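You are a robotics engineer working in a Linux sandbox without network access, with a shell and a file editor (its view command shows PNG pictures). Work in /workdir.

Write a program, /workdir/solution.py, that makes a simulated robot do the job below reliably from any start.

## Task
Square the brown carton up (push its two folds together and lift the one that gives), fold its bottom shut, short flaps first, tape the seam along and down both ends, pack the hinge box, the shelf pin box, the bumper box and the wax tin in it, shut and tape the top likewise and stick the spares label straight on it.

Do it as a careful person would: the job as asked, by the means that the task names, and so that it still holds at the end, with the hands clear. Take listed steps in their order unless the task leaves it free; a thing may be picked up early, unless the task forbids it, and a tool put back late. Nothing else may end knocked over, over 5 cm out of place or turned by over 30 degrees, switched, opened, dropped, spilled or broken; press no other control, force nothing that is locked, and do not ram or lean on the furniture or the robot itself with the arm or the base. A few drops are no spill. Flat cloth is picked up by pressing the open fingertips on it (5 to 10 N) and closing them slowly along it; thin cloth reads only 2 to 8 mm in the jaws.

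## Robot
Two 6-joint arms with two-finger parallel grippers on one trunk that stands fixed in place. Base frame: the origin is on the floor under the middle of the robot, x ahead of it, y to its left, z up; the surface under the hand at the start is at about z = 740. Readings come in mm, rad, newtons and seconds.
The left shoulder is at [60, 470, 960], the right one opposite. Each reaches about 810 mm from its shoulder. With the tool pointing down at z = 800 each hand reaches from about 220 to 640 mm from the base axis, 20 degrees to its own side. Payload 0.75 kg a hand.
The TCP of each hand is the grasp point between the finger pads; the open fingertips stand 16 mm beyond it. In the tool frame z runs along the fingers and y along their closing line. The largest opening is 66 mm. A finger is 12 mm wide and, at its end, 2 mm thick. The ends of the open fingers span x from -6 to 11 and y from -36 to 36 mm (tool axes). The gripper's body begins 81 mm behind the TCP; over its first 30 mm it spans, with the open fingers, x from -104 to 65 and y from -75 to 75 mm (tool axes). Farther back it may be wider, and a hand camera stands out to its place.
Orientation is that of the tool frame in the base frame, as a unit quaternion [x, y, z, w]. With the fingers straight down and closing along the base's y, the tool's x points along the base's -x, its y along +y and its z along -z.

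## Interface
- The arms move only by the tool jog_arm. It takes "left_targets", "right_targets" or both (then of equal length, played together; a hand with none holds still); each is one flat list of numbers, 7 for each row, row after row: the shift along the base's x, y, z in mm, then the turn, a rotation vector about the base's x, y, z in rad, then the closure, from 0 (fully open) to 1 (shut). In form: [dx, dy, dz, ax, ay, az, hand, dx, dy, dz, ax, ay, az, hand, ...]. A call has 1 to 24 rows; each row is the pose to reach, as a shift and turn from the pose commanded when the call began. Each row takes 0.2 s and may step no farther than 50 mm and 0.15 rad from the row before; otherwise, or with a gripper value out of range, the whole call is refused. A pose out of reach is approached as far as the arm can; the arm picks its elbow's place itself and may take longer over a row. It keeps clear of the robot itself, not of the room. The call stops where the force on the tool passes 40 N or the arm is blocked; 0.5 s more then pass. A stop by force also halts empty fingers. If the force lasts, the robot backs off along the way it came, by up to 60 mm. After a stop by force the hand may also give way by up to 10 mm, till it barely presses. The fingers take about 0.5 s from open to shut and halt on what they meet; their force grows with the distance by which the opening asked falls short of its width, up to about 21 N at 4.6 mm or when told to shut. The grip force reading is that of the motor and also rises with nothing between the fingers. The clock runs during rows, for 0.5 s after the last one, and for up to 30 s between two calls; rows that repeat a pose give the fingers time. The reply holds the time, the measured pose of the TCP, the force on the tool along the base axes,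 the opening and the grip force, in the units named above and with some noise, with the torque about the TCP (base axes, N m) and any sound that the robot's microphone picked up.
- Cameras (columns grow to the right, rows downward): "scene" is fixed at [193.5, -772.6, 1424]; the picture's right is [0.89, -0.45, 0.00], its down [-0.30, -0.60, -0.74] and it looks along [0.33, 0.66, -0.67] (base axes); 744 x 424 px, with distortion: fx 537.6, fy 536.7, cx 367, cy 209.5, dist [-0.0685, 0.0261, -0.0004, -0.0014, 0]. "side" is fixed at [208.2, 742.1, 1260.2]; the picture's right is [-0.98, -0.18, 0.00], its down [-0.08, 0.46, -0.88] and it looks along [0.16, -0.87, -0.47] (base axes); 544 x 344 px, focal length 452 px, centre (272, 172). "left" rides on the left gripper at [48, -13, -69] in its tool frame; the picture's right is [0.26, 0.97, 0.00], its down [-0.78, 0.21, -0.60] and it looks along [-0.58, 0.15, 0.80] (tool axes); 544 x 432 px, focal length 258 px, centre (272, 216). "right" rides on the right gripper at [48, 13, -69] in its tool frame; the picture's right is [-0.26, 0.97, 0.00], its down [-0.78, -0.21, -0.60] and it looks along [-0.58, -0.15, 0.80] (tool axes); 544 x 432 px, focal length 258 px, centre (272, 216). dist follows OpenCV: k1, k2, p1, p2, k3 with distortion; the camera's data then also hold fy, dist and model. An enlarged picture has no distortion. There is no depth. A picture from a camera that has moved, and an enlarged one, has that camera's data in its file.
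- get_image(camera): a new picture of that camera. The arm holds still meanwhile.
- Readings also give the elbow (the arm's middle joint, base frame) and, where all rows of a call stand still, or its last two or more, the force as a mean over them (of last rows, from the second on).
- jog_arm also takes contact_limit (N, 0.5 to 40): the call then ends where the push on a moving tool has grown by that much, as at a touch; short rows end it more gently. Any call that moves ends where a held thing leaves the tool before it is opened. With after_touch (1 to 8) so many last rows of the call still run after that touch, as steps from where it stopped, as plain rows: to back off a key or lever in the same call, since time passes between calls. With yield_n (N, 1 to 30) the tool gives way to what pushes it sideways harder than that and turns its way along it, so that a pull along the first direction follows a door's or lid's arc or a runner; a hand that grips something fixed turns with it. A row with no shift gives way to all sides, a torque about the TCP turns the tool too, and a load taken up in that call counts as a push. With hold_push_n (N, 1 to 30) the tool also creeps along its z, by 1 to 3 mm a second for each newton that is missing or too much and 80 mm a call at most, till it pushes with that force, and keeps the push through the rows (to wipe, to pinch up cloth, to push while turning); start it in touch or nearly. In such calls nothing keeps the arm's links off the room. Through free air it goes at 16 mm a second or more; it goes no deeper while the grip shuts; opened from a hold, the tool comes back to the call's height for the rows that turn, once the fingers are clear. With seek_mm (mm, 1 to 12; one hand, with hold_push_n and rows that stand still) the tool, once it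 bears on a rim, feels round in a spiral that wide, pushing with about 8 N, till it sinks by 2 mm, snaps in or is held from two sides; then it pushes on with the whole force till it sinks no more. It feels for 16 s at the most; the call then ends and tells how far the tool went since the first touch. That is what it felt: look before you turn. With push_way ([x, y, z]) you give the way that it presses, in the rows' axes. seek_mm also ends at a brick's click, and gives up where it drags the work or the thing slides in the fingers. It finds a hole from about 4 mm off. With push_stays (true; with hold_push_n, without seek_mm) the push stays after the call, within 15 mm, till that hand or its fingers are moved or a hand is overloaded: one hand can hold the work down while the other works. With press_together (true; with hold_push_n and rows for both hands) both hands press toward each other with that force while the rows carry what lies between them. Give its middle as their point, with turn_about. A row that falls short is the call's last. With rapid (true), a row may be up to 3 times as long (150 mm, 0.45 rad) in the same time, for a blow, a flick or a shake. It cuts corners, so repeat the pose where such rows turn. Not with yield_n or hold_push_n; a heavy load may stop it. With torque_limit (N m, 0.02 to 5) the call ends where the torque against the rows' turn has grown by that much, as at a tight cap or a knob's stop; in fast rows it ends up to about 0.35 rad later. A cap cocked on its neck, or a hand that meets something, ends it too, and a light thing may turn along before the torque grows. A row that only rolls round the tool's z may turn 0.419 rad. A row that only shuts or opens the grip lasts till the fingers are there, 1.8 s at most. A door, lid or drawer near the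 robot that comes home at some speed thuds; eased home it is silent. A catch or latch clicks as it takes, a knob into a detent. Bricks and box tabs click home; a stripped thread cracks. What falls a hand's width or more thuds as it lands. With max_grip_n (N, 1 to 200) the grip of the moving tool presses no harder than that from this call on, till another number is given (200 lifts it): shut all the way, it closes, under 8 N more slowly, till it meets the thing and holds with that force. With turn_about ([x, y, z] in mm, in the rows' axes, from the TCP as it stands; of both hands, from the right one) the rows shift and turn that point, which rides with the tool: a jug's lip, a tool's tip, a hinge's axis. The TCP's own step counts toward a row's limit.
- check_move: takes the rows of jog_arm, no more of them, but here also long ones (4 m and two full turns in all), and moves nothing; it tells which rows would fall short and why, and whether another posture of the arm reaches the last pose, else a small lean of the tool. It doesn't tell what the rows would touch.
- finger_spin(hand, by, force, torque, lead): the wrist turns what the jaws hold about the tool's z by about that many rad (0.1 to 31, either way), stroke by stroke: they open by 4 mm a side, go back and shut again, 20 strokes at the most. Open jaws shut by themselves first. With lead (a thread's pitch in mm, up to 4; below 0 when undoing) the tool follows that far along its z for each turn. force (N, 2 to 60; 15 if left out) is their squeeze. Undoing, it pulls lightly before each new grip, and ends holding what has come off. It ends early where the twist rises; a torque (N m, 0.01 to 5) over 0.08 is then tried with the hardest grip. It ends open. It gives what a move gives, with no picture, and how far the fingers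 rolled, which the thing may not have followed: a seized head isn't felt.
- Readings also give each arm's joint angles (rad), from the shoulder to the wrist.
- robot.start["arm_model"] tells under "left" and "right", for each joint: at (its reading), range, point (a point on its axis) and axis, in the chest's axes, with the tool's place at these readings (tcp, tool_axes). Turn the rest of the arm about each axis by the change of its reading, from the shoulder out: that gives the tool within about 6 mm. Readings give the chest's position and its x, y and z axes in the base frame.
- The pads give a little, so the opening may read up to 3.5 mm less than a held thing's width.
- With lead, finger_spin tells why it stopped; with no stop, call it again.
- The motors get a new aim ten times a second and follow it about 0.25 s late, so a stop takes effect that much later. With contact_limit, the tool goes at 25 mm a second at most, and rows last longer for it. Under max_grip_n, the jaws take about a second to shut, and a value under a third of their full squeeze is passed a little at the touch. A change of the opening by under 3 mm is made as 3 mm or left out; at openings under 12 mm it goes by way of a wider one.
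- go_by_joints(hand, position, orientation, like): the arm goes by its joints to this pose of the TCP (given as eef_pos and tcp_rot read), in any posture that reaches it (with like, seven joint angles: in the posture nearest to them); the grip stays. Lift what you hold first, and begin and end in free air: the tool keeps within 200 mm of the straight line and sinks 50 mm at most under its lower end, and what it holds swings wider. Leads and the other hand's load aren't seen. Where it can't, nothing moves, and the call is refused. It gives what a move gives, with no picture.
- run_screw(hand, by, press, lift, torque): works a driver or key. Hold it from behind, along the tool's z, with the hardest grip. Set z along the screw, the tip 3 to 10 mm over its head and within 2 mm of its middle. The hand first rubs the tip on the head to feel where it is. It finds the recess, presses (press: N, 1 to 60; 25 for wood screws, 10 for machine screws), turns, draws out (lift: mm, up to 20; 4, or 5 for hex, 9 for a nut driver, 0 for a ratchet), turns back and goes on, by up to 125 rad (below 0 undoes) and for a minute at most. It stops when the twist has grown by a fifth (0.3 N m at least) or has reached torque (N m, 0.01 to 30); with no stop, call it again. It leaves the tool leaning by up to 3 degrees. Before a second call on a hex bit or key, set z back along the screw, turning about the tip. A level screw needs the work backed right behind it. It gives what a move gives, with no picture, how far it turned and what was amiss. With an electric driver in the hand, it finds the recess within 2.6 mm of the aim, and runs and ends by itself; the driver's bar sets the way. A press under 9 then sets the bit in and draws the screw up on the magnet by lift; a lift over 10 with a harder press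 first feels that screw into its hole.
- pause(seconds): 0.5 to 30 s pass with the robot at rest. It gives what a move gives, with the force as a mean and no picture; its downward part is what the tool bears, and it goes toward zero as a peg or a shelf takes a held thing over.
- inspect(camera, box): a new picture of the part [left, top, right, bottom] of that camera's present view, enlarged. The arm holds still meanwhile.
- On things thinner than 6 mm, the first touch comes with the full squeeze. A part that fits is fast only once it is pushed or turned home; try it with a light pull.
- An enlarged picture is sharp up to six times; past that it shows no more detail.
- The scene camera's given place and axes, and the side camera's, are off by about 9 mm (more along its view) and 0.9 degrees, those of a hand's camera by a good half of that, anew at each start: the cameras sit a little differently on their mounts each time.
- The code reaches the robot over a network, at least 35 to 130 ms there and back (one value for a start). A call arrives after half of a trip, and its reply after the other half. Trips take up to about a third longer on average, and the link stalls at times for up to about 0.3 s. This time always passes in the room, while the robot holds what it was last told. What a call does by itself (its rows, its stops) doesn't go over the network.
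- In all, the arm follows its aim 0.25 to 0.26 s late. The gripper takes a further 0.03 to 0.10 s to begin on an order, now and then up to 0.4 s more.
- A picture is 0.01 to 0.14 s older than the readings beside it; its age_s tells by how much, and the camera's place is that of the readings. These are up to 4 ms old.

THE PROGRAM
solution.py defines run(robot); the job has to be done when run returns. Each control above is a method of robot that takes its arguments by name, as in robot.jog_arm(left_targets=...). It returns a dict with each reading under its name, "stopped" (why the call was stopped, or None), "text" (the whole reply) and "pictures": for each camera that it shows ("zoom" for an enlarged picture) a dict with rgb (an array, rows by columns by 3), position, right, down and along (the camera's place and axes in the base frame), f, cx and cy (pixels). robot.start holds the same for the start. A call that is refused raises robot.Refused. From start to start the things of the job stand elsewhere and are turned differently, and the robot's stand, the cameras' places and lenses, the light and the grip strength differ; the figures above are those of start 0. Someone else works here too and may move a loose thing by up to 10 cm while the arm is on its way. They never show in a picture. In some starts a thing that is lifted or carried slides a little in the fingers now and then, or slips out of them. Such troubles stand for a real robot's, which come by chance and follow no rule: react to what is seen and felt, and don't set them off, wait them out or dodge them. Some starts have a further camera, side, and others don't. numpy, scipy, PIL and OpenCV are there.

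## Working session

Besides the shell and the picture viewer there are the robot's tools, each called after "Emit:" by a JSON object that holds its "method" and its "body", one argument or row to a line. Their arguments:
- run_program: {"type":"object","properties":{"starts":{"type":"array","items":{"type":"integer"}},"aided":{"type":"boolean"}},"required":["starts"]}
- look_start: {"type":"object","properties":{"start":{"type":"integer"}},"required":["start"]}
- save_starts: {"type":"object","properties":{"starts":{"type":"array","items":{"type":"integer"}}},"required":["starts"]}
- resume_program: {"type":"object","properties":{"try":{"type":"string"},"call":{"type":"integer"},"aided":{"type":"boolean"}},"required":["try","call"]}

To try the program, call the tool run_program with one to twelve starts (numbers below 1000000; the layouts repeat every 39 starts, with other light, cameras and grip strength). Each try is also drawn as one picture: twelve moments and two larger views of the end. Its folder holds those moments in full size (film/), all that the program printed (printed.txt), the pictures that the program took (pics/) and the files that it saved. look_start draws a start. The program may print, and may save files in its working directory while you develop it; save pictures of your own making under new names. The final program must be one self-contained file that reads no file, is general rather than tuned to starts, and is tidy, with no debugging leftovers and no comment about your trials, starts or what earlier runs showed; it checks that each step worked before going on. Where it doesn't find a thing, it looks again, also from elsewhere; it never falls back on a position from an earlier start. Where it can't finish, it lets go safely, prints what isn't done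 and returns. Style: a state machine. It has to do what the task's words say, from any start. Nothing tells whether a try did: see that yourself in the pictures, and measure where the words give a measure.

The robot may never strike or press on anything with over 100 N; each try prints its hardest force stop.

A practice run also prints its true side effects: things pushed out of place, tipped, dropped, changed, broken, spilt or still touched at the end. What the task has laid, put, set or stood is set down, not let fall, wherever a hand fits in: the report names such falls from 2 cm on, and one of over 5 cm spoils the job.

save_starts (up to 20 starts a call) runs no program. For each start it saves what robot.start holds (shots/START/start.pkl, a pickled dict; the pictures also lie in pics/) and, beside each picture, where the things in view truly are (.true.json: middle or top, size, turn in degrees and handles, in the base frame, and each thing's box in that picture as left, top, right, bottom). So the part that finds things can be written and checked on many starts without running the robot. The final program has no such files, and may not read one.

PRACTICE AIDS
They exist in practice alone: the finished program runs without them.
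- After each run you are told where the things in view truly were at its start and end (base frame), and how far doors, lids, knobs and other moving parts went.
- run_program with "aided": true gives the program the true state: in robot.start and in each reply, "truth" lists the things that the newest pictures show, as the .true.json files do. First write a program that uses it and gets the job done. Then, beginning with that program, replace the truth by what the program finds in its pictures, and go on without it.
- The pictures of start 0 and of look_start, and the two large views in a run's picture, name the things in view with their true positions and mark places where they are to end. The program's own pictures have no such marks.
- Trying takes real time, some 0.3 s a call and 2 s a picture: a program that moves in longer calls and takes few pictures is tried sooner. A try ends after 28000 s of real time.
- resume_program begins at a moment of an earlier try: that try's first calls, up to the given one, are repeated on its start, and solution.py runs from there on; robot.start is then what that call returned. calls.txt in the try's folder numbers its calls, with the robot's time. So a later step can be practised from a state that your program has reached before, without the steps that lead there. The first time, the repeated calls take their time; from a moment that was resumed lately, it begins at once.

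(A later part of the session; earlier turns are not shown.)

Emit:
{"method": "run_program", "body": {
  "starts": [1,9,7],
  "aided": true
}}

```text
start 1: the program ran to its end; ended at 104 s after 81 calls; force stops 0; side effects: none; picture: runs/086_start1/film.png
truly, at the start (base frame, mm): brown carton middle [360.0, -198.0, 742.0], turned -90.0 degrees; hinge box middle [242.0, 10.0, 760.0], turned -20.0 degrees; brown carton inside top [315.0, -198.0, 828.0], turned -90.0 degrees; shelf pin box middle [314.0, 146.0, 755.0], turned 64.0 degrees; bumper box middle [390.0, 137.0, 752.0], turned -93.0 degrees; wax tin middle [407.0, 29.0, 757.0], turned -56.0 degrees; spares label middle [505.0, 42.0, 815.0], turned -90.0 degrees; brown carton back wall middle [360.0, -368.0, 752.0], turned to 178.0 degrees (shut 90.0, open 0.0); brown carton left wall middle [360.0, -163.0, 749.0], turned to 2.0 degrees (shut 90.0, open 0.0); brown carton back top flap middle [454.0, -368.0, 752.0], turned to 0.0 degrees (shut 90.0, open 0.0); brown carton front top flap middle [454.0, -198.0, 742.0], turned to 0.0 degrees (shut 90.0, open 0.0); brown carton left top flap middle [450.0, -163.0, 749.0], turned to 0.0 degrees (shut 90.0, open 0.0); brown carton right wall middle [360.0, -403.0, 745.0], turned to 2.0 degrees (shut 90.0, open 0.0); brown carton back bottom flap middle [266.0, -368.0, 752.0], turned to 0.0 degrees (shut 90.0, open 0.0); brown carton front bottom flap middle [266.0, -198.0, 742.0], turned to 0.0 degrees (shut 90.0, open 0.0); brown carton right top flap middle [450.0, -403.0, 745.0], turned to -0.0 degrees (shut 90.0, open 0.0)
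truly, at the end (base frame, mm): brown carton middle [354.0, -189.0, 742.0], turned -91.0 degrees; hinge box middle [242.0, 10.0, 760.0], turned -20.0 degrees; brown carton inside top [310.0, -188.0, 828.0], turned -91.0 degrees; shelf pin box middle [314.0, 146.0, 755.0], turned 64.0 degrees; bumper box middle [390.0, 137.0, 752.0], turned -93.0 degrees; wax tin middle [407.0, 29.0, 757.0], turned -56.0 degrees; spares label middle [505.0, 42.0, 815.0], turned -90.0 degrees; brown carton right wall middle [349.0, -394.0, 745.0], turned to 2.0 degrees (shut 90.0, open 0.0); brown carton left wall middle [355.0, -154.0, 749.0], turned to 2.0 degrees (shut 90.0, open 0.0); brown carton back wall middle [350.0, -359.0, 752.0], turned to 178.0 degrees (shut 90.0, open 0.0); brown carton right bottom flap middle [259.0, -392.0, 745.0], turned to -0.0 degrees (shut 90.0, open 0.0); brown carton right top flap middle [439.0, -396.0, 745.0], turned to -0.0 degrees (shut 90.0, open 0.0); brown carton left bottom flap middle [265.0, -151.0, 749.0], turned to 0.0 degrees (shut 90.0, open 0.0); brown carton back bottom flap middle [256.0, -356.0, 752.0], turned to 0.0 degrees (shut 90.0, open 0.0); brown carton left top flap middle [445.0, -156.0, 749.0], turned to 0.0 degrees (shut 90.0, open 0.0); brown carton back top flap middle [444.0, -361.0, 752.0], turned to 0.0 degrees (shut 90.0, open 0.0)
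truly, parts that move: brown carton back wall turns from 90 (shut) to 0 (open) degrees: 178 at the start, 173.2 to 178 on the way, 178 at the end; brown carton left wall turns from 90 (shut) to 0 (open) degrees: 2 at the start, 2 to 6.8 on the way, 2 at the end; brown carton back top flap turns from 90 (shut) to 0 (open) degrees: 0 at the start, 0 to 0 on the way, 0 at the end; brown carton front top flap turns from 90 (shut) to 0 (open) degrees: 0 at the start, 0 to 0 on the way, 0 at the end; brown carton left top flap turns from 90 (shut) to 0 (open) degrees: 0 at the start, 0 to 0 on the way, 0 at the end; brown carton right wall turns from 90 (shut) to 0 (open) degrees: 2 at the start, 2 to 6.8 on the way, 2 at the end; brown carton back bottom flap turns from 90 (shut) to 0 (open) degrees: 0 at the start, 0 to 0 on the way, 0 at the end; brown carton front bottom flap turns from 90 (shut) to 0 (open) degrees: 0 at the start, 0 to 0 on the way, 0 at the end
first 17 22 0 10 F 24 w 2.0 tilt 2 dz 1 l[2. 2. 0.] F[ 0. 27. 12.] e114 r[1. 3. 4.] F[  0. -23.  -2.] e96
heavy 17 22 0 20 F 24 w 2.0 tilt 2 dz 2 l[5. 2. 0.] F[ 1. 29. 21.] e120 r[1. 3. 2.] F[  2. -24.  -3.] e92
lean10 10 22 0 10 F 24 w 2.0 tilt 2 dz 2 l[-2.  1.  0.] F[ 6. 19. 11.] e111 r[-2.  1. -1.] F[ -2. -23.  -2.] e99
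lean25 25 22 0 10 F 20 w 6.6 tilt 0 dz 1 l[-1.  2. -0.] F[ 2. 20.  9.] e96 r[-1.  3.  1.] F[  1. -19.  -2.] e77
high 17 22 7 10 F 14 w 6.8 tilt 0 dz 0 l[4. 4. 0.] F[ 1. 19. 10.] e73 r[ 0. -1.  1.] F[  2. -16.  -2.] e60

start 9: the program ran to its end; ended at 98 s after 77 calls; force stops 0; side effects: none; picture: runs/086_start9/film.png
truly, at the start (base frame, mm): brown carton middle [370.0, -57.0, 742.0], turned -92.0 degrees; hinge box middle [299.0, 151.0, 760.0], turned 73.0 degrees; brown carton inside top [326.0, -56.0, 828.0], turned -92.0 degrees; shelf pin box middle [344.0, 371.0, 755.0], turned 46.0 degrees; bumper box middle [437.0, 285.0, 752.0], turned -11.0 degrees; wax tin middle [427.0, 185.0, 757.0], turned 128.0 degrees; spares label middle [579.0, 198.0, 815.0], turned -79.0 degrees; brown carton left wall middle [371.0, -22.0, 749.0], turned to 2.0 degrees (shut 90.0, open 0.0); brown carton front bottom flap middle [276.0, -54.0, 742.0], turned to 0.0 degrees (shut 90.0, open 0.0); brown carton left bottom flap middle [281.0, -19.0, 749.0], turned to 0.0 degrees (shut 90.0, open 0.0); brown carton back wall middle [364.0, -227.0, 752.0], turned to 178.0 degrees (shut 90.0, open 0.0); brown carton back bottom flap middle [271.0, -224.0, 752.0], turned to 0.0 degrees (shut 90.0, open 0.0); brown carton left top flap middle [461.0, -25.0, 749.0], turned to 0.0 degrees (shut 90.0, open 0.0); brown carton front top flap middle [464.0, -60.0, 742.0], turned to 0.0 degrees (shut 90.0, open 0.0); brown carton right wall middle [363.0, -262.0, 745.0], turned to 2.0 degrees (shut 90.0, open 0.0); brown carton back top flap middle [458.0, -230.0, 752.0], turned to 0.0 degrees (shut 90.0, open 0.0)
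truly, at the end (base frame, mm): brown carton middle [378.0, -39.0, 742.0], turned -92.0 degrees; hinge box middle [299.0, 151.0, 760.0], turned 73.0 degrees; brown carton inside top [333.0, -37.0, 828.0], turned -92.0 degrees; shelf pin box middle [344.0, 371.0, 755.0], turned 46.0 degrees; bumper box middle [437.0, 285.0, 752.0], turned -11.0 degrees; wax tin middle [427.0, 185.0, 757.0], turned 128.0 degrees; spares label middle [579.0, 198.0, 815.0], turned -79.0 degrees; brown carton right wall middle [369.0, -244.0, 745.0], turned to 2.0 degrees (shut 90.0, open 0.0); brown carton left wall middle [379.0, -4.0, 749.0], turned to 2.0 degrees (shut 90.0, open 0.0); brown carton back wall middle [370.0, -209.0, 752.0], turned to 178.0 degrees (shut 90.0, open 0.0); brown carton right bottom flap middle [279.0, -240.0, 745.0], turned to 0.0 degrees (shut 90.0, open 0.0); brown carton right top flap middle [459.0, -248.0, 745.0], turned to 0.0 degrees (shut 90.0, open 0.0); brown carton left bottom flap middle [289.0, 0.0, 749.0], turned to 0.1 degrees (shut 90.0, open 0.0); brown carton back bottom flap middle [277.0, -205.0, 752.0], turned to 0.1 degrees (shut 90.0, open 0.0); brown carton left top flap middle [469.0, -8.0, 749.0], turned to 0.1 degrees (shut 90.0, open 0.0); brown carton back top flap middle [464.0, -213.0, 752.0], turned to 0.1 degrees (shut 90.0, open 0.0)
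truly, parts that move: brown carton left wall turns from 90 (shut) to 0 (open) degrees: 2 at the start, 2 to 7.1 on the way, 2 at the end; brown carton front bottom flap turns from 90 (shut) to 0 (open) degrees: 0 at the start, 0 to 0 on the way, 0 at the end; brown carton left bottom flap turns from 90 (shut) to 0 (open) degrees: 0 at the start, 0 to 0.1 on the way, 0.1 at the end; brown carton back wall turns from 90 (shut) to 0 (open) degrees: 178 at the start, 172.9 to 178 on the way, 178 at the end; brown carton back bottom flap turns from 90 (shut) to 0 (open) degrees: 0 at the start, 0 to 0.1 on the way, 0.1 at the end; brown carton left top flap turns from 90 (shut) to 0 (open) degrees: 0 at the start, 0 to 0.1 on the way, 0.1 at the end; brown carton front top flap turns from 90 (shut) to 0 (open) degrees: 0 at the start, 0 to 0 on the way, 0 at the end; brown carton right wall turns from 90 (shut) to 0 (open) degrees: 2 at the start, 2 to 7.1 on the way, 2 at the end
first 17 22 0 10 F 24 w 2.0 tilt 2 dz 2 l[3. 2. 0.] F[ 2. 28. 15.] e124 r[-1.  2.  3.] F[ -1. -26.  -2.] e102
  #35 STOP stopped in row 3 (left hand): the arm was blocked (hand on something outside); the commanded pose is now the measured one
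heavy 17 22 0 20 F 22 w 2.0 tilt 2 dz 1 l[3. 3. 0.] F[ 3. 29. 25.] e117 r[-0.  3.  2.] F[  1. -22.  -2.] e89
lean10 10 22 0 10 F 24 w 2.0 tilt 2 dz 1 l[1. 2. 0.] F[ 2. 28. 10.] e123 r[ 2.  2. -0.] F[  6. -24.  -3.] e101
lean25 25 22 0 10 F 20 w 7.1 tilt 0 dz 1 l[3. 3. 0.] F[ 1. 26. 16.] e111 r[-0.  4.  1.] F[  0. -21.  -3.] e79
high 17 22 7 10 F 8 w 6.2 tilt 0 dz 1 l[2. 4. 1.] F[-0. 15. 16.] e49 r[ 1. -0.  0.] F[  0. -10.  -3.] e39

start 7: the program ran to its end; ended at 97 s after 73 calls; force stops 0; side effects: none; picture: runs/086_start7/film.png
truly, at the start (base frame, mm): brown carton middle [388.0, -103.0, 742.0], turned -81.0 degrees; hinge box middle [338.0, 127.0, 760.0], turned 0.0 degrees; brown carton inside top [344.0, -110.0, 828.0], turned -81.0 degrees; shelf pin box middle [449.0, 182.0, 755.0], turned 165.0 degrees; bumper box middle [433.0, 92.0, 752.0], turned 99.0 degrees; wax tin middle [532.0, 309.0, 757.0], turned -143.0 degrees; spares label middle [638.0, 155.0, 815.0], turned -91.0 degrees; brown carton left bottom flap middle [294.0, -82.0, 749.0], turned to 0.0 degrees (shut 90.0, open 0.0); brown carton front bottom flap middle [296.0, -117.0, 742.0], turned to 0.0 degrees (shut 90.0, open 0.0); brown carton left wall middle [383.0, -69.0, 749.0], turned to 2.0 degrees (shut 90.0, open 0.0); brown carton left top flap middle [472.0, -55.0, 749.0], turned to 0.0 degrees (shut 90.0, open 0.0); label feeder middle [664.0, 155.0, 777.0], turned -91.0 degrees; brown carton front top flap middle [481.0, -90.0, 742.0], turned to 0.0 degrees (shut 90.0, open 0.0); brown carton back bottom flap middle [321.0, -285.0, 752.0], turned to 0.0 degrees (shut 90.0, open 0.0); brown carton back wall middle [414.0, -271.0, 752.0], turned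 to 178.0 degrees (shut 90.0, open 0.0); brown carton right bottom flap middle [330.0, -319.0, 745.0], turned to -0.0 degrees (shut 90.0, open 0.0)
truly, at the end (base frame, mm): brown carton middle [387.0, -96.0, 742.0], turned -83.0 degrees; hinge box middle [338.0, 127.0, 760.0], turned 0.0 degrees; brown carton inside top [342.0, -101.0, 828.0], turned -83.0 degrees; shelf pin box middle [449.0, 182.0, 755.0], turned 165.0 degrees; bumper box middle [433.0, 92.0, 752.0], turned 99.0 degrees; wax tin middle [532.0, 309.0, 757.0], turned -143.0 degrees; spares label middle [638.0, 155.0, 815.0], turned -91.0 degrees; brown carton right wall middle [412.0, -300.0, 745.0], turned to 2.0 degrees (shut 90.0, open 0.0); brown carton left wall middle [382.0, -61.0, 749.0], turned to 2.0 degrees (shut 90.0, open 0.0); brown carton back wall middle [408.0, -264.0, 752.0], turned to 178.0 degrees (shut 90.0, open 0.0); brown carton right bottom flap middle [323.0, -310.0, 745.0], turned to -0.0 degrees (shut 90.0, open 0.0); brown carton right top flap middle [501.0, -288.0, 745.0], turned to -0.0 degrees (shut 90.0, open 0.0); brown carton left bottom flap middle [293.0, -72.0, 749.0], turned to 0.0 degrees (shut 90.0, open 0.0); brown carton back bottom flap middle [315.0, -276.0, 752.0], turned to 0.0 degrees (shut 90.0, open 0.0); brown carton left top flap middle [472.0, -50.0, 749.0], turned to 0.0 degrees (shut 90.0, open 0.0); brown carton back top flap middle [501.0, -253.0, 752.0], turned to 0.0 degrees (shut 90.0, open 0.0)
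truly, parts that move: brown carton left bottom flap turns from 90 (shut) to 0 (open) degrees: 0 at the start, 0 to 0 on the way, 0 at the end; brown carton front bottom flap turns from 90 (shut) to 0 (open) degrees: 0 at the start, 0 to 0 on the way, 0 at the end; brown carton left wall turns from 90 (shut) to 0 (open) degrees: 2 at the start, 2 to 6.9 on the way, 2 at the end; brown carton left top flap turns from 90 (shut) to 0 (open) degrees: 0 at the start, 0 to 0 on the way, 0 at the end; brown carton front top flap turns from 90 (shut) to 0 (open) degrees: 0 at the start, 0 to 0 on the way, 0 at the end; brown carton back bottom flap turns from 90 (shut) to 0 (open) degrees: 0 at the start, 0 to 0 on the way, 0 at the end; brown carton back wall turns from 90 (shut) to 0 (open) degrees: 178 at the start, 173.1 to 178 on the way, 178 at the end; brown carton right bottom flap turns from 90 (shut) to 0 (open) degrees: -0 at the start, -0 to -0 on the way, -0 at the end
limit
first 17 22 0 10 F 20 w 2.0 tilt 2 dz 0 l[1. 3. 1.] F[-5. 28. 16.] e74 r[-3.  2. -1.] F[  7. -22.  -3.] e107
limit
heavy 17 22 0 20 F 20 w 2.0 tilt 2 dz 0 l[3. 4. 1.] F[-2. 23. 22.] e81 r[-2.  3. -0.] F[  5. -22.  -4.] e106
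limit
lean10 10 22 0 10 F 20 w 2.0 tilt 2 dz 1 l[3. 1. 1.] F[-2. 24. 14.] e78 r[ 1.  1. -0.] F[  7. -24.  -3.] e109
lean25 25 22 0 10 F 20 w 6.3 tilt 0 dz 0 l[0. 3. 0.] F[-2. 24. 12.] e75 r[-3.  2. -1.] F[  7. -23.  -3.] e107
high 17 22 7 10 F 16 w 6.9 tilt 0 dz -1 l[1. 4. 0.] F[-1. 20. 15.] e69 r[ 1. -1.  0.] F[  1. -18.  -3.] e92
```

```bash
cd /workdir && ls && wc -l src/*.py dev.py e.py
```

```text
ana.py
ba.py
cal
cal.pkl
design.py
dev.py
dry.py
e.py
e1.py
fit.py
gen.py
idn.py
lay.py
lay2.py
lg.py
lib0.py
lr.sh
mk.sh
mont.py
off.py
pics
plot.py
runs
sfm.py
shots
solution.py
src
start0
sub.py
t.py
t2.py
v
  366 src/a_core.py
  274 src/b_vision.py
  220 src/c_world.py
  118 src/d_worker.py
  212 src/e_prepare.py
  181 src/f_erect.py
    4 src/z_job.py
   83 dev.py
   28 e.py
 1486 total
```

```bash
cd /workdir && cat src/a_core.py
```

```text
import itertools
from collections import Counter, namedtuple

import cv2
import numpy as np
from scipy.spatial.transform import Rotation

LEFT, RIGHT = "left", "right"
HANDS = (LEFT, RIGHT)
SIDE = {LEFT: 1, RIGHT: -1}
TABLE = 740.0


class Failure(Exception):
    """A step did not work."""


# ------------------------------------------------------------------ geometry

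def vec(*values):
    return np.array(values, float)


EX, EY, EZ = np.eye(3)
ZERO = np.zeros(3)
DOWN = np.diag([-1.0, 1.0, -1.0])


def unit(v):
    return np.asarray(v, float) / np.linalg.norm(v)


def turn(rotvec):
    return cv2.Rodrigues(np.asarray(rotvec, float))[0]


def turn_of(matrix):
    return Rotation.from_matrix(matrix).as_rotvec()


def rx(degrees):
    return turn(EX * np.radians(degrees))


def ry(degrees):
    return turn(EY * np.radians(degrees))


def rz(degrees):
    return turn(EZ * np.radians(degrees))


def frame(z, y):
    """Axes with this z and a y as near as can be to the given one."""
    z = unit(z)
    y = unit(y - z * np.dot(y, z))
    return np.column_stack([np.cross(y, z), y, z])


def heading(v):
    return np.degrees(np.arctan2(v[1], v[0]))


def wrap(angle, period=2 * np.pi):
    return (angle + period / 2) % period - period / 2


def blend(a, b, k):
    """The pose at the share k of the way from pose a to pose b."""
    return a[0] + k * (b[0] - a[0]), turn(k * turn_of(b[1] @ a[1].T)) @ a[1]


def apart(a, b):
    """Distance and angle between two poses."""
    return np.linalg.norm(a[0] - b[0]), np.arccos(np.clip((np.trace(a[1].T @ b[1]) - 1) / 2, -1, 1))


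def dense(way):
    """A way of poses with more poses in between."""
    poses = way[:1]
    for a, b in zip(way, way[1:]):
        distance, angle = apart(a, b)
        poses += [blend(a, b, k) for k in np.linspace(0, 1, 2 + int(max(distance / 35, angle / 0.25)))[1:]]
    return poses


def shifted(pose, shift):
    return pose[0] + shift, pose[1]


def lean(back, degrees):
    """Tool axes that lean from upright toward a level direction, with the camera underneath."""
    return frame(-EZ - np.tan(np.radians(degrees)) * back, np.cross(back, EZ))


def tip_at(point, R, x=10.0, y=0.0):
    """The pose with these axes that brings a point of the fingertips' plane to a place."""
    return point - R @ vec(x, y, 16), R


def eye(target, distance, azimuth, tilt, roll=0):
    """The pose from which a hand's camera sees a target from this side, past the fingertips."""
    sight = lean(rz(azimuth) @ EX, tilt) @ rz(roll)
    R = sight @ ry(22)
    return target - distance * sight[:, 2] - R @ vec(48, 0, -69), R


def held(pose, hold):
    """Where the hand is if a thing has this pose; hold is the hand's pose in the thing's frame."""
    return pose[0] + pose[1] @ hold[0], pose[1] @ hold[1]


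def closure(opening):
    return float(np.clip(1 - opening / 66, 0, 1))


def inverse(pose):
    return -pose[1].T @ pose[0], pose[1].T


# ---------------------------------------------------------------------- arms

class Arm:
    """Kinematics, calibration and servo model of one arm.

    Joint vectors are motor readings. The robot's rows refer to the nominal
    chain; `pose` and `solve` refer to the calibrated one."""

    UPPER, FORE, HAND = np.hypot(60, 300), 300.0, 199.7
    LIMITS = np.array([[-3.05, -1.81, 0.55, -3.05, -1.83, -3.05], [3.05, 1.22, 3.0, 3.05, 2.19, 3.05]])
    STIFFNESS = vec(65, 400, 400, 70, 120, 50)
    SAG = vec(0, 0.0023, 0.0023, 0.013, 0.009, 0.006)
    STICTION = vec(0.004, 0.009, 0.007, 0.004, 0.002, 0.004)
    TOOL = np.array([[0.0, 0, 1], [0, 1, 0], [-1, 0, 0]])

    def __init__(self, hand):
        self.hand = hand
        self.sense = -SIDE[hand]
        self.shoulder = vec(60, 470 * SIDE[hand], 960)
        self.errors = np.zeros(18)  # joint offsets, base shift and tilt, camera shift and tilt
        self.q = self.command = self.goal = None
        self.slip = np.zeros(6)
        self.grip = 0.0
        self.load = ZERO
        self.carried = np.zeros((0, 3))  # points on what the hand holds
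        self.table_tone = None

    @property
    def aim(self):
        return self.pose(self.goal)

    def chain(self, q):
        """Nominal TCP, tool axes, and each joint's point and axis."""
        s = self.sense
        points, axes, at, R = [], [], self.shoulder, np.eye(3)
        links = ((s * EZ, q[0], ZERO), (EY, q[1], vec(60, 0, 300)), (EY, q[2] - np.pi / 2, self.FORE * EX),
                 (s * EX, q[3], ZERO), (EY, q[4], ZERO), (s * EX, q[5], self.HAND * EX))
        for axis, angle, link in links:
            points.append(at)
            axes.append(R @ axis)
            R = R @ turn(axis * angle)
            at = at + R @ link
        return at, R @ self.TOOL, np.array(points), np.array(axes)

    def pose(self, q=None, errors=None):
        e = self.errors if errors is None else errors
        p, R = self.chain((self.q if q is None else q) + e[:6])[:2]
        tilt = turn(e[9:12])
        return self.shoulder + e[6:9] + tilt @ (p - self.shoulder), tilt @ R

    def solutions(self, p, R):
        """The two wrist postures for a pose; none if it is out of reach."""
        tilt = turn(self.errors[9:12])
        R = tilt.T @ R
        w = tilt.T @ (p - self.shoulder - self.errors[6:9]) - R[:, 2] * self.HAND
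        cos_elbow = (w @ w - self.UPPER ** 2 - self.FORE ** 2) / (2 * self.UPPER * self.FORE)
        if abs(cos_elbow) > 1:
            return []
        elbow, bend, waist = np.arccos(cos_elbow), np.arctan2(60, 300), np.arctan2(w[1], w[0])
        lift = (np.arctan2(np.hypot(w[0], w[1]), w[2]) - bend
                - np.arctan2(self.FORE * np.sin(elbow), self.UPPER + self.FORE * np.cos(elbow)))
        M = (turn(EZ * waist) @ turn(EY * (lift + elbow + bend - np.pi / 2))).T @ R @ self.TOOL.T
        s = self.sense
        return [wrap(vec(s * waist, lift, elbow + bend, s * np.arctan2(k * M[1, 0], -k * M[2, 0]),
                         k * np.arccos(np.clip(M[0, 0], -1, 1)), s * np.arctan2(k * M[0, 1], k * M[0, 2]))
                     - self.errors[:6]) for k in (1, -1)]

    def track(self, poses, q):
        """Joint angles along poses, going on from q without a jump; None if out of reach."""
        out = []
        for p, R in poses:
            options = [q + wrap(s - q) for s in self.solutions(p, R)]
            if not options:
                return None
            q = min(options, key=lambda s: np.abs(s - q).sum())
            out.append(q)
        return np.array(out)

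    def margin(self, Q):
        """How far a joint track stays from the joint limits and from the straight wrist."""
        if Q is None:
            return -9.0
        Q = np.atleast_2d(Q)
        return min((Q - self.LIMITS[0]).min(), (self.LIMITS[1] - Q).min(), np.abs(Q[:, 4]).min() - 0.1)

    def between(self, postures):
        """A joint track through postures, in steps that fit into a row each."""
        track = [postures[0]]
        for a, b in zip(postures, postures[1:]):
            poses = [self.chain(q)[:2] for q in np.linspace(a, b, 7)]
            rows = max(6 * max(d / 42, angle / 0.135) for d, angle in map(apart, poses, poses[1:]))
            track += list(np.linspace(a, b, int(max(rows, np.abs(b - a).max() / 0.2)) + 2)[1:])
        return np.array(track)

    def lead(self, q, force=ZERO):
        """How far the command must run ahead of q against gravity and friction, and to exert a force."""
        p, R, points, axes = self.chain(q)
        elbow, wrist = points[2], points[3]
        masses = ((0.8, (self.shoulder + elbow) / 2, 2), (0.9, (elbow + wrist) / 2, 3), (0.3, wrist, 3),
                  (0.75, p + R @ vec(-15, 0, -110), 6))
        weight = sum(9.81e-3 * m * np.cross(axes, c - points)[:, 2] * (np.arange(6) < n) for m, c, n in masses)
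        push = np.cross(axes, p - points) @ (force + self.load) / 1000
        return self.SAG * weight + self.STICTION * self.slip + push / self.STIFFNESS


class Rig:
    """The robot in the calibrated frame."""

    def __init__(self, robot):
        self.robot = robot
        self.arms = {h: Arm(h) for h in HANDS}
        self.reply = None
        self.read(robot.start)
        for arm in self.arms.values():
            self.rebase(arm)

    def read(self, reply):
        if "left_joint angles" not in reply:
            return reply
        self.reply = reply
        for h, arm in self.arms.items():
            arm.q = np.delete(np.array(reply[h + "_joint angles"], float), 2)
        return reply

    @staticmethod
    def rebase(arm):
        """The hand is free: what it was told follows from where it is."""
        arm.command = arm.q + arm.lead(arm.q)
        arm.goal = arm.q

    def pose(self, hand):
        return self.arms[hand].pose()

    def force(self, hand):
        return np.array(self.reply[hand + "_wrist_force"], float)

    def opening(self, hand):
        return self.reply[hand + "_opening"]

    def play(self, commands, **options):
        """Send joint commands, equally many for each hand; returns why the robot stopped, if it did."""
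        poses = {h: [self.arms[h].chain(q)[:2] for q in [self.arms[h].command, *Q]] for h, Q in commands.items()}
        limit = 2.9 if options.get("rapid") else 0.97
        rows = {h: [] for h in commands}
        for i in range(len(next(iter(commands.values())))):
            gaps = [apart(P[i], P[i + 1]) for P in poses.values()]
            n = max(1, int(np.ceil(max(max(d / 50, a / 0.15) for d, a in gaps) / limit)))
            for h, P in poses.items():
                rows[h] += [blend(P[i], P[i + 1], k / n) for k in range(1, n + 1)]
        origin = {h: P[0] for h, P in poses.items()}
        for first in range(0, len(next(iter(rows.values()))), 24):
            targets = {}
            for h, P in rows.items():
                p0, R0 = origin[h]
                part = P[first:first + 24]
                targets[h + "_targets"] = [float(x) for p, R in part
                                           for x in (*(p - p0), *turn_of(R @ R0.T), self.arms[h].grip)]
                origin[h] = part[-1]
            stopped = self.read(self.robot.jog_arm(**targets, **options))["stopped"]
            if stopped:
                for h in commands:
                    self.arms[h].command = self.arms[h].goal = self.arms[h].q
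                return stopped
        for h, Q in commands.items():
            self.arms[h].command = Q[-1]
        return None

    def follow(self, tracks, forces=None, free=True, rest=1, **options):
        """Run joint tracks. forces: what each hand is to exert, one vector or one for each point of its track."""
        commands = {}
        for h, Q in tracks.items():
            arm = self.arms[h]
            F = np.broadcast_to((forces or {}).get(h, ZERO), (len(Q), 3))
            last, out = arm.goal if forces and h in forces else arm.q, []
            for q, f in zip(Q, F):
                arm.slip, last = np.clip(arm.slip + (q - last) / 0.002, -1, 1), q
                out.append(q + arm.lead(q, f))
            commands[h] = out + out[-1:] * rest
        stopped = self.play(commands, **options)
        for h, Q in tracks.items():
            if not stopped:
                if free and not forces:
                    self.rebase(self.arms[h])
                self.arms[h].goal = Q[-1]
        return stopped

    def move(self, ways, step=35.0, forces=None, **options):
        """Move in straight lines through waypoints (pose lists of equal length), the hands in step.

        forces: for each hand one vector, or one for the start and one for each waypoint."""
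        ways = {h: [self.arms[h].aim, *way] for h, way in ways.items()}
        shares = []
        for i in range(len(next(iter(ways.values()))) - 1):
            gaps = [apart(way[i], way[i + 1]) for way in ways.values()]
            n = max(1, int(np.ceil(max(max(d / step, a / min(0.13, step / 150)) for d, a in gaps))))
            shares += [(i, k / n) for k in range(1, n + 1)]
        tracks, pushes = {}, {}
        for h, way in ways.items():
            arm = self.arms[h]
            tracks[h] = arm.track([blend(way[i], way[i + 1], k) for i, k in shares], arm.q)
            if tracks[h] is None or (tracks[h] < arm.LIMITS[0] - 0.02).any() or (tracks[h] > arm.LIMITS[1] + 0.02).any():
                raise Failure(f"the {h} arm cannot reach {np.round(way[-1][0])}")
            if forces and h in forces:
                F = np.broadcast_to(forces[h], (len(way), 3))
                pushes[h] = np.array([F[i] + k * (F[i + 1] - F[i]) for i, k in shares])
        return self.follow(tracks, pushes, **options)

    def place(self, goals, within=2.0, tries=2, **options):
        """Bring free hands to poses and correct what is left."""
        for _ in range(tries + 1):
            stopped = self.move({h: [goal] for h, goal in goals.items()}, **options)
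            gaps = {h: apart(self.pose(h), goal) for h, goal in goals.items()}
            goals = {h: goal for h, goal in goals.items() if gaps[h][0] > within or gaps[h][1] > within / 100}
            if stopped or not goals:
                return stopped
        return None

    def sweep(self, routes):
        """Go by the joints through postures, which is for free air only; a straight wrist is passed in one quick row."""
        for _ in range(3):
            for h, arm in ((h, self.arms[h]) for h in routes):
                route = [arm.q, *routes[h]]
                while flips := [i for i in range(1, len(route)) if route[i - 1][4] * route[i][4] < 0]:
                    before, after = route[flips[0] - 1:flips[0] + 1]
                    near = before + (after - before) * before[4] / (before[4] - after[4])
                    near[4] = 0.21 * np.sign(before[4])
                    self.interpolate({h: [*route[1:flips[0]], near]})
                    self.follow({h: [arm.q - 2 * near[4] * np.eye(6)[4]]}, rapid=True)
                    route = [after, *route[flips[0]:]]
                routes[h] = route[1:]
            self.interpolate(routes)
            routes = {h: route[-1:] for h, route in routes.items() if np.abs(self.arms[h].q - route[-1]).max() > 0.25}
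            if not routes:
                return
        raise Failure("an arm did not get to its posture")

    def interpolate(self, routes):
        tracks = {h: self.arms[h].between([self.arms[h].q, *route])[1:] for h, route in routes.items()}
        rows = max(map(len, tracks.values()))
        if self.follow({h: Q[np.minimum(np.arange(rows), len(Q) - 1)] for h, Q in tracks.items()}):
            raise Failure("an arm was stopped on its way")

    def grip(self, closures, **options):
        for h, closure in closures.items():
            self.arms[h].grip = closure
        return self.play({h: [self.arms[h].command] * 2 for h in closures}, **options)
```

```bash
cd /workdir && cat src/b_vision.py
```

```text
# ------------------------------------------------------------------ pictures

def corners(*spans):
    """The corners of the box with these spans along x, y and z."""
    return np.array(list(itertools.product(*spans)), float)


def drum(x, y, radius, heights):
    """Points round an upright cylinder."""
    return np.array([(x + radius * np.cos(a), y + radius * np.sin(a), z)
                     for a in np.linspace(0, 2 * np.pi, 24, endpoint=False) for z in heights])


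def finger(opening, side):
    """Points that enclose one finger, in the tool frame."""
    inner = side * opening / 2
    return np.vstack([corners((-3, 10), (inner, inner + side * 3), (16,)),
                      corners((-36, 25), (inner, inner + side * 38), (-62,))])


COLOURS = {  # mean and spread of warmth and of distance from green, against the table's
    "table": ((0.03, 0.0), (0.11, 0.04)), "grey": ((0.01, 0.165), (0.09, 0.04)),
    "card": ((0.35, 0.14), (0.09, 0.045)), "tape": ((0.8, 0.07), (0.13, 0.08)),
    "blue": ((-0.55, 0.17), (0.13, 0.09)), "red": ((0.55, 0.72), (0.2, 0.15)),
    "green": ((-0.05, -0.4), (0.15, 0.07)), "yellow": ((1.15, -0.5), (0.3, 0.15))}


class View:
    """A picture of a hand camera, placed by the arm's calibration."""

    def __init__(self, arm, picture, opening):
        self.arm, self.q, self.opening = arm, arm.q, opening
        self.rgb, self.f, self.centre = picture["rgb"], picture["f"], vec(picture["cx"], picture["cy"]) - 0.5
        p, R = arm.chain(arm.q)[:2]
        axes = Rotation.from_matrix(np.column_stack([picture[k] for k in ("right", "down", "along")])).as_matrix()
        self.mount = R.T @ (picture["position"] - p), R.T @ axes
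        self.settle()

    def placed(self, errors):
        p, R = self.arm.pose(self.q, errors)
        return p + R @ (self.mount[0] + errors[12:15]), R @ turn(errors[15:18]) @ self.mount[1]

    def settle(self):
        """Take the arm's present calibration over."""
        self.at, self.axes = self.placed(self.arm.errors)
        self.shares, self.known = None, {}
        p, R = self.arm.pose(self.q)
        self.hidden = cv2.dilate(self.paint([p + finger(self.opening, s) @ R.T for s in (1, -1)]), np.ones((15, 15))) > 0

    def project(self, points):
        local = (points - self.at) @ self.axes
        return self.centre + self.f * local[..., :2] / np.maximum(local[..., 2:], 5)

    def rays(self, pixels):
        """Unit directions in the camera's own axes."""
        local = np.insert((pixels - self.centre) / self.f, 2, 1, axis=-1)
        return local / np.linalg.norm(local, axis=-1, keepdims=True)

    def outlines(self, solids):
        """The outlines of convex solids, as far as they are in front of the camera, in sixteenths of a pixel."""
        for points in solids:
            depth = (points - self.at) @ self.axes[:, 2] - 10
            if depth.max() <= 0:
                continue
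            if depth.min() < 0:
                near, far = points[depth <= 0], points[depth > 0, None]
                share = depth[depth > 0, None] / (depth[depth > 0, None] - depth[depth <= 0])
                points = np.vstack([far[:, 0], (far + share[..., None] * (near - far)).reshape(-1, 3)])
            yield cv2.convexHull((self.project(points) * 16).round().astype(np.int32))

    def paint(self, solids):
        """A mask of what these convex solids cover."""
        mask = np.zeros(self.rgb.shape[:2], np.uint8)
        for outline in self.outlines(solids):
            cv2.fillConvexPoly(mask, outline, 1, shift=4)
        return mask

    def tones(self):
        """For each pixel: how warm it is, how far from green, and how bright, all as logarithms."""
        r, g, b = np.moveaxis(np.log(cv2.GaussianBlur(self.rgb.astype(np.float32), (0, 0), 0.8) + 6), 2, 0)
        return np.dstack([0.6 * (r - g) - 0.8 * (b - g), 0.8 * (r - g) + 0.6 * (b - g), (r + g + b) / 3])

    def evidence(self, own, maybe=()):
        """1 where a pixel has one of the own colours, -1 where it has not, 0 where that tells nothing."""
        if self.shares is None:
            tones = self.tones() - self.arm.table_tone
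            cost = np.array([(((tones[..., :2] - mean) / spread) ** 2).sum(2) for mean, spread in COLOURS.values()],
                            np.float32)
            odds = np.exp((cost.min(0) - cost) / 2)
            self.shares = dict(zip(COLOURS, (odds / odds.sum(0)).astype(np.float16)))
            grey, bright = self.shares.pop("grey"), np.clip(tones[..., 2] / 0.2 + 0.5, 0, 1)
            self.shares.update(white=grey * bright, dark=grey * (1 - bright))
            self.lit = np.clip((tones[..., 2] + 1.9) / 0.4, 0, 1) * ~self.hidden
        if (own, maybe) not in self.known:
            plus, zero = (sum(self.shares[c].astype(np.float32) for c in group) for group in (own, maybe))
            self.known[own, maybe] = ((2 * plus + zero - 1) * self.lit).astype(np.float32)
        return self.known[own, maybe]

    def total(self, solids, image):
        """The sum of an image over what the solids cover."""
        outlines = list(self.outlines(solids))
        if not outlines:
            return 0.0
        points = np.vstack(outlines)[:, 0] // 16
        low = np.maximum(points.min(0) - 1, 0)
        part = image[low[1]:max(points[:, 1].max() + 2, 0), low[0]:max(points[:, 0].max() + 2, 0)]
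        if not part.size:
            return 0.0
        mask = np.zeros(part.shape, np.uint8)
        for outline in outlines:
            cv2.fillConvexPoly(mask, outline - low * 16, 1, shift=4)
        return cv2.mean(part, mask)[0] * cv2.countNonZero(mask)

    def from_above(self, image, grid):
        """An image of this view resampled at a grid of points; zero where they are not seen."""
        pixels = self.project(grid).astype(np.float32)
        pixels[(grid - self.at) @ self.axes[:, 2] < 50] = -99
        return cv2.remap(image, pixels, None, cv2.INTER_LINEAR)


def level_grid(xs, ys, z):
    return np.dstack([*np.meshgrid(xs, ys, indexing="ij"), np.full((len(xs), len(ys)), z)])


# --------------------------------------------------------------- calibration

def features(view):
    """Pixels and descriptors of features, found in the picture as it is and as seen from above."""
    sift, pitch = cv2.SIFT_create(contrastThreshold=0.012), 0.8
    grey, clear = cv2.cvtColor(view.rgb, cv2.COLOR_RGB2GRAY), (~view.hidden).astype(np.uint8)
    grid = level_grid(np.arange(200, 820, pitch), np.arange(-600, 400, pitch), TABLE + 10)
    near = np.linalg.norm(grid - view.at, axis=2) < 600
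    pixels, descriptors = [], []
    for flat in (False, True):
        image, mask = grey, clear
        if flat:
            image, mask = view.from_above(grey, grid), cv2.erode(view.from_above(clear, grid) * near, np.ones((9, 9)))
        points, found = sift.detectAndCompute(image, mask)
        if points:
            spots = np.array([point.pt for point in points]) - 0.25
            pixels.append(view.project(grid[0, 0] + pitch * spots[:, ::-1] @ np.eye(2, 3)) if flat else spots)
            descriptors.append(np.sqrt(found / found.sum(1, keepdims=True)))
    return (np.vstack(pixels), np.vstack(descriptors)) if pixels else None


def matches(views):
    """Features seen twice: the two views' numbers and the two pixels of each."""
    found, rows = [features(view) for view in views], []
    for i, j in itertools.combinations([k for k, f in enumerate(found) if f and len(f[0]) > 20], 2):
        likeness = found[i][1] @ found[j][1].T
        best = likeness.argmax(1)
        second, first = (1 - np.partition(likeness, -2, 1)[:, -2:]).T
        keep = (first < 0.64 * second) & (likeness.argmax(0)[best] == np.arange(len(best)))
        a, b = found[i][0][keep], found[j][0][best[keep]]
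        if len(a) >= 12:
            flat = [(u - views[k].centre) / views[k].f for k, u in ((i, a), (j, b))]
            fits = cv2.findEssentialMat(*flat, np.eye(3), cv2.RANSAC, 0.999, 1.5 / views[i].f)[1]
            if fits is not None and fits.sum() >= 12:
                rows += [(i, j, *u, *v) for u, v, ok in zip(a, b, fits.ravel()) if ok]
    rows = np.array(rows).reshape(-1, 6)
    return rows[:, :2].astype(int), rows[:, 2:].reshape(-1, 2, 2)


def calibrate(views):
    """Find the errors of both arms from what their cameras saw twice; returns the points seen."""
    pairs, pixels = matches(views)
    if len(pairs) < 600:
        raise Failure("the cameras see too little to calibrate the arms")
    spread = np.repeat([0.012, 0.05, 2.5, 0.009, 6.0, 0.011], 3)
    rays, owners = views[0].rays(pixels), [HANDS.index(view.arm.hand) for view in views]

    def sights(x):
        errors = x.reshape(2, -1) * spread
        at, axes = map(np.array, zip(*[view.placed(errors[k]) for view, k in zip(views, owners)]))
        return at[pairs], np.einsum("nkij,nkj->nki", axes[pairs], rays)

    def misses(x):
        at, way = sights(x)
        base = at[:, 1] - at[:, 0]
        return (views[0].f * (np.cross(way[:, 0], way[:, 1]) * base).sum(1)
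                / np.linalg.norm(np.cross(base[:, None], way), axis=(1, 2)))

    x = np.zeros(36)
    for scale in (30, 20, 20, 10, 10, 5, 5, 3, 2, 2, 1, 1, 1, 0.7, 0.7):
        miss = misses(x)
        slopes = np.array([misses(x + 1e-4 * d) - miss for d in np.eye(36)]) / 1e-4
        weights = 0.5 / (1 + (miss / scale) ** 2) ** 2 / scale ** 2
        x = x - np.linalg.solve(slopes * weights @ slopes.T + np.eye(36), slopes @ (weights * miss) + x)
    good = np.abs(misses(x)) < 1
    if good.mean() < 0.5:
        raise Failure("the calibration of the arms does not fit the pictures")
    for view, k in zip(views, owners):
        view.arm.errors = x.reshape(2, -1)[k] * spread
        view.settle()
    at, way = (a[good] for a in sights(x))
    wide = (way[:, 0] * way[:, 1]).sum(1) < np.cos(0.3)
    across = np.eye(3) - way[wide, :, :, None] * way[wide, :, None, :]
    return np.linalg.solve(across.sum(1), np.einsum("nkij,nkj->ni", across, at[wide])[..., None])[..., 0]


def table_tone(views):
    """The colour of the table as this camera renders it."""
    patch = [corners((260, 600), (-550, 300), (TABLE,))]
    tones = np.vstack([view.tones()[(view.paint(patch) > 0) & ~view.hidden][::7] for view in views])
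    tone = vec(0.03, -0.16, 0)
    for _ in range(5):
        tone = np.median(tones[(np.abs(tones - tone)[:, :2] < (0.2, 0.06)).all(1)], axis=0)
    return tone.astype(np.float32)


# ------------------------------------------------------------ finding things

def placed(solids, x, y, yaw, z=TABLE):
    """Solids given about their foot, put at a place."""
    R = rz(yaw)
    return [vec(x, y, z) + points @ R.T for points in solids]


def climb(score, start, steps, rounds=5):
    """Pattern search for the top of a score; the steps halve in each round."""
    x, steps = np.array(start, float), np.array(steps, float)
    best = score(x)
    for _ in range(rounds):
        for _ in range(12):
            before = x
            for step in np.diag(steps)[steps > 0]:
                for trial in (x + step, x - step):
                    if (value := score(trial)) > best:
                        x, best = trial, value
                        break
            if x is before:
                break
            if (value := score(2 * x - before)) > best:
                x, best = 2 * x - before, value
        steps = steps / 2
    return x, best


def fit(views, shape, colours, starts, steps, rounds=5, backdrop=None):
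    """The values for which shape(*values) covers the colours best, and how well it does, from -1 to 1.

    With a backdrop, only the pixels in front of that solid count."""
    images = [view.evidence(*colours) * (1 if backdrop is None else view.paint([backdrop])) for view in views]

    def score(values):
        solids = shape(*values)
        return sum(view.total(solids, image) for view, image in zip(views, images))

    starts = sorted(starts, key=score, reverse=True)[:3]
    rough = max((climb(score, start, steps, 2) for start in starts), key=lambda result: result[1])[0]
    values, best = climb(score, rough, np.array(steps) / 4, rounds - 2)
    seen = sum(view.total(shape(*values), np.abs(image)) for view, image in zip(views, images))
    return values, best / max(seen, 150)


def likely_places(views, solids, colours, yaws, region):
    """For each yaw, the place within the region where the top of a thing matches the pictures best."""
    pitch, top = 4.0, max(points[:, 2].max() for points in solids)
    grid = level_grid(np.arange(60, 860, pitch), np.arange(-860, 620, pitch), TABLE + top)
    plan = sum(view.from_above(view.evidence(*colours), grid) for view in views)
    plan /= 0.5 + sum(view.from_above(np.abs(view.evidence(*colours)), grid) for view in views)
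    allowed = region(grid[..., :2])
    reach = int(max(np.hypot(*points[:, :2].T).max() for points in solids) / pitch) + 1
    places = []
    for yaw in yaws:
        kernel = np.zeros((2 * reach + 1,) * 2, np.float32)
        for points in solids:
            outline = ((points @ rz(yaw).T)[:, 1::-1] / pitch + reach).round().astype(np.int32)
            cv2.fillConvexPoly(kernel, cv2.convexHull(outline), 1)
        match = np.where(allowed, cv2.filter2D(plan, -1, kernel, borderType=cv2.BORDER_CONSTANT), -np.inf)
        places.append((*grid.reshape(-1, 3)[match.argmax(), :2], yaw))
    return places
```

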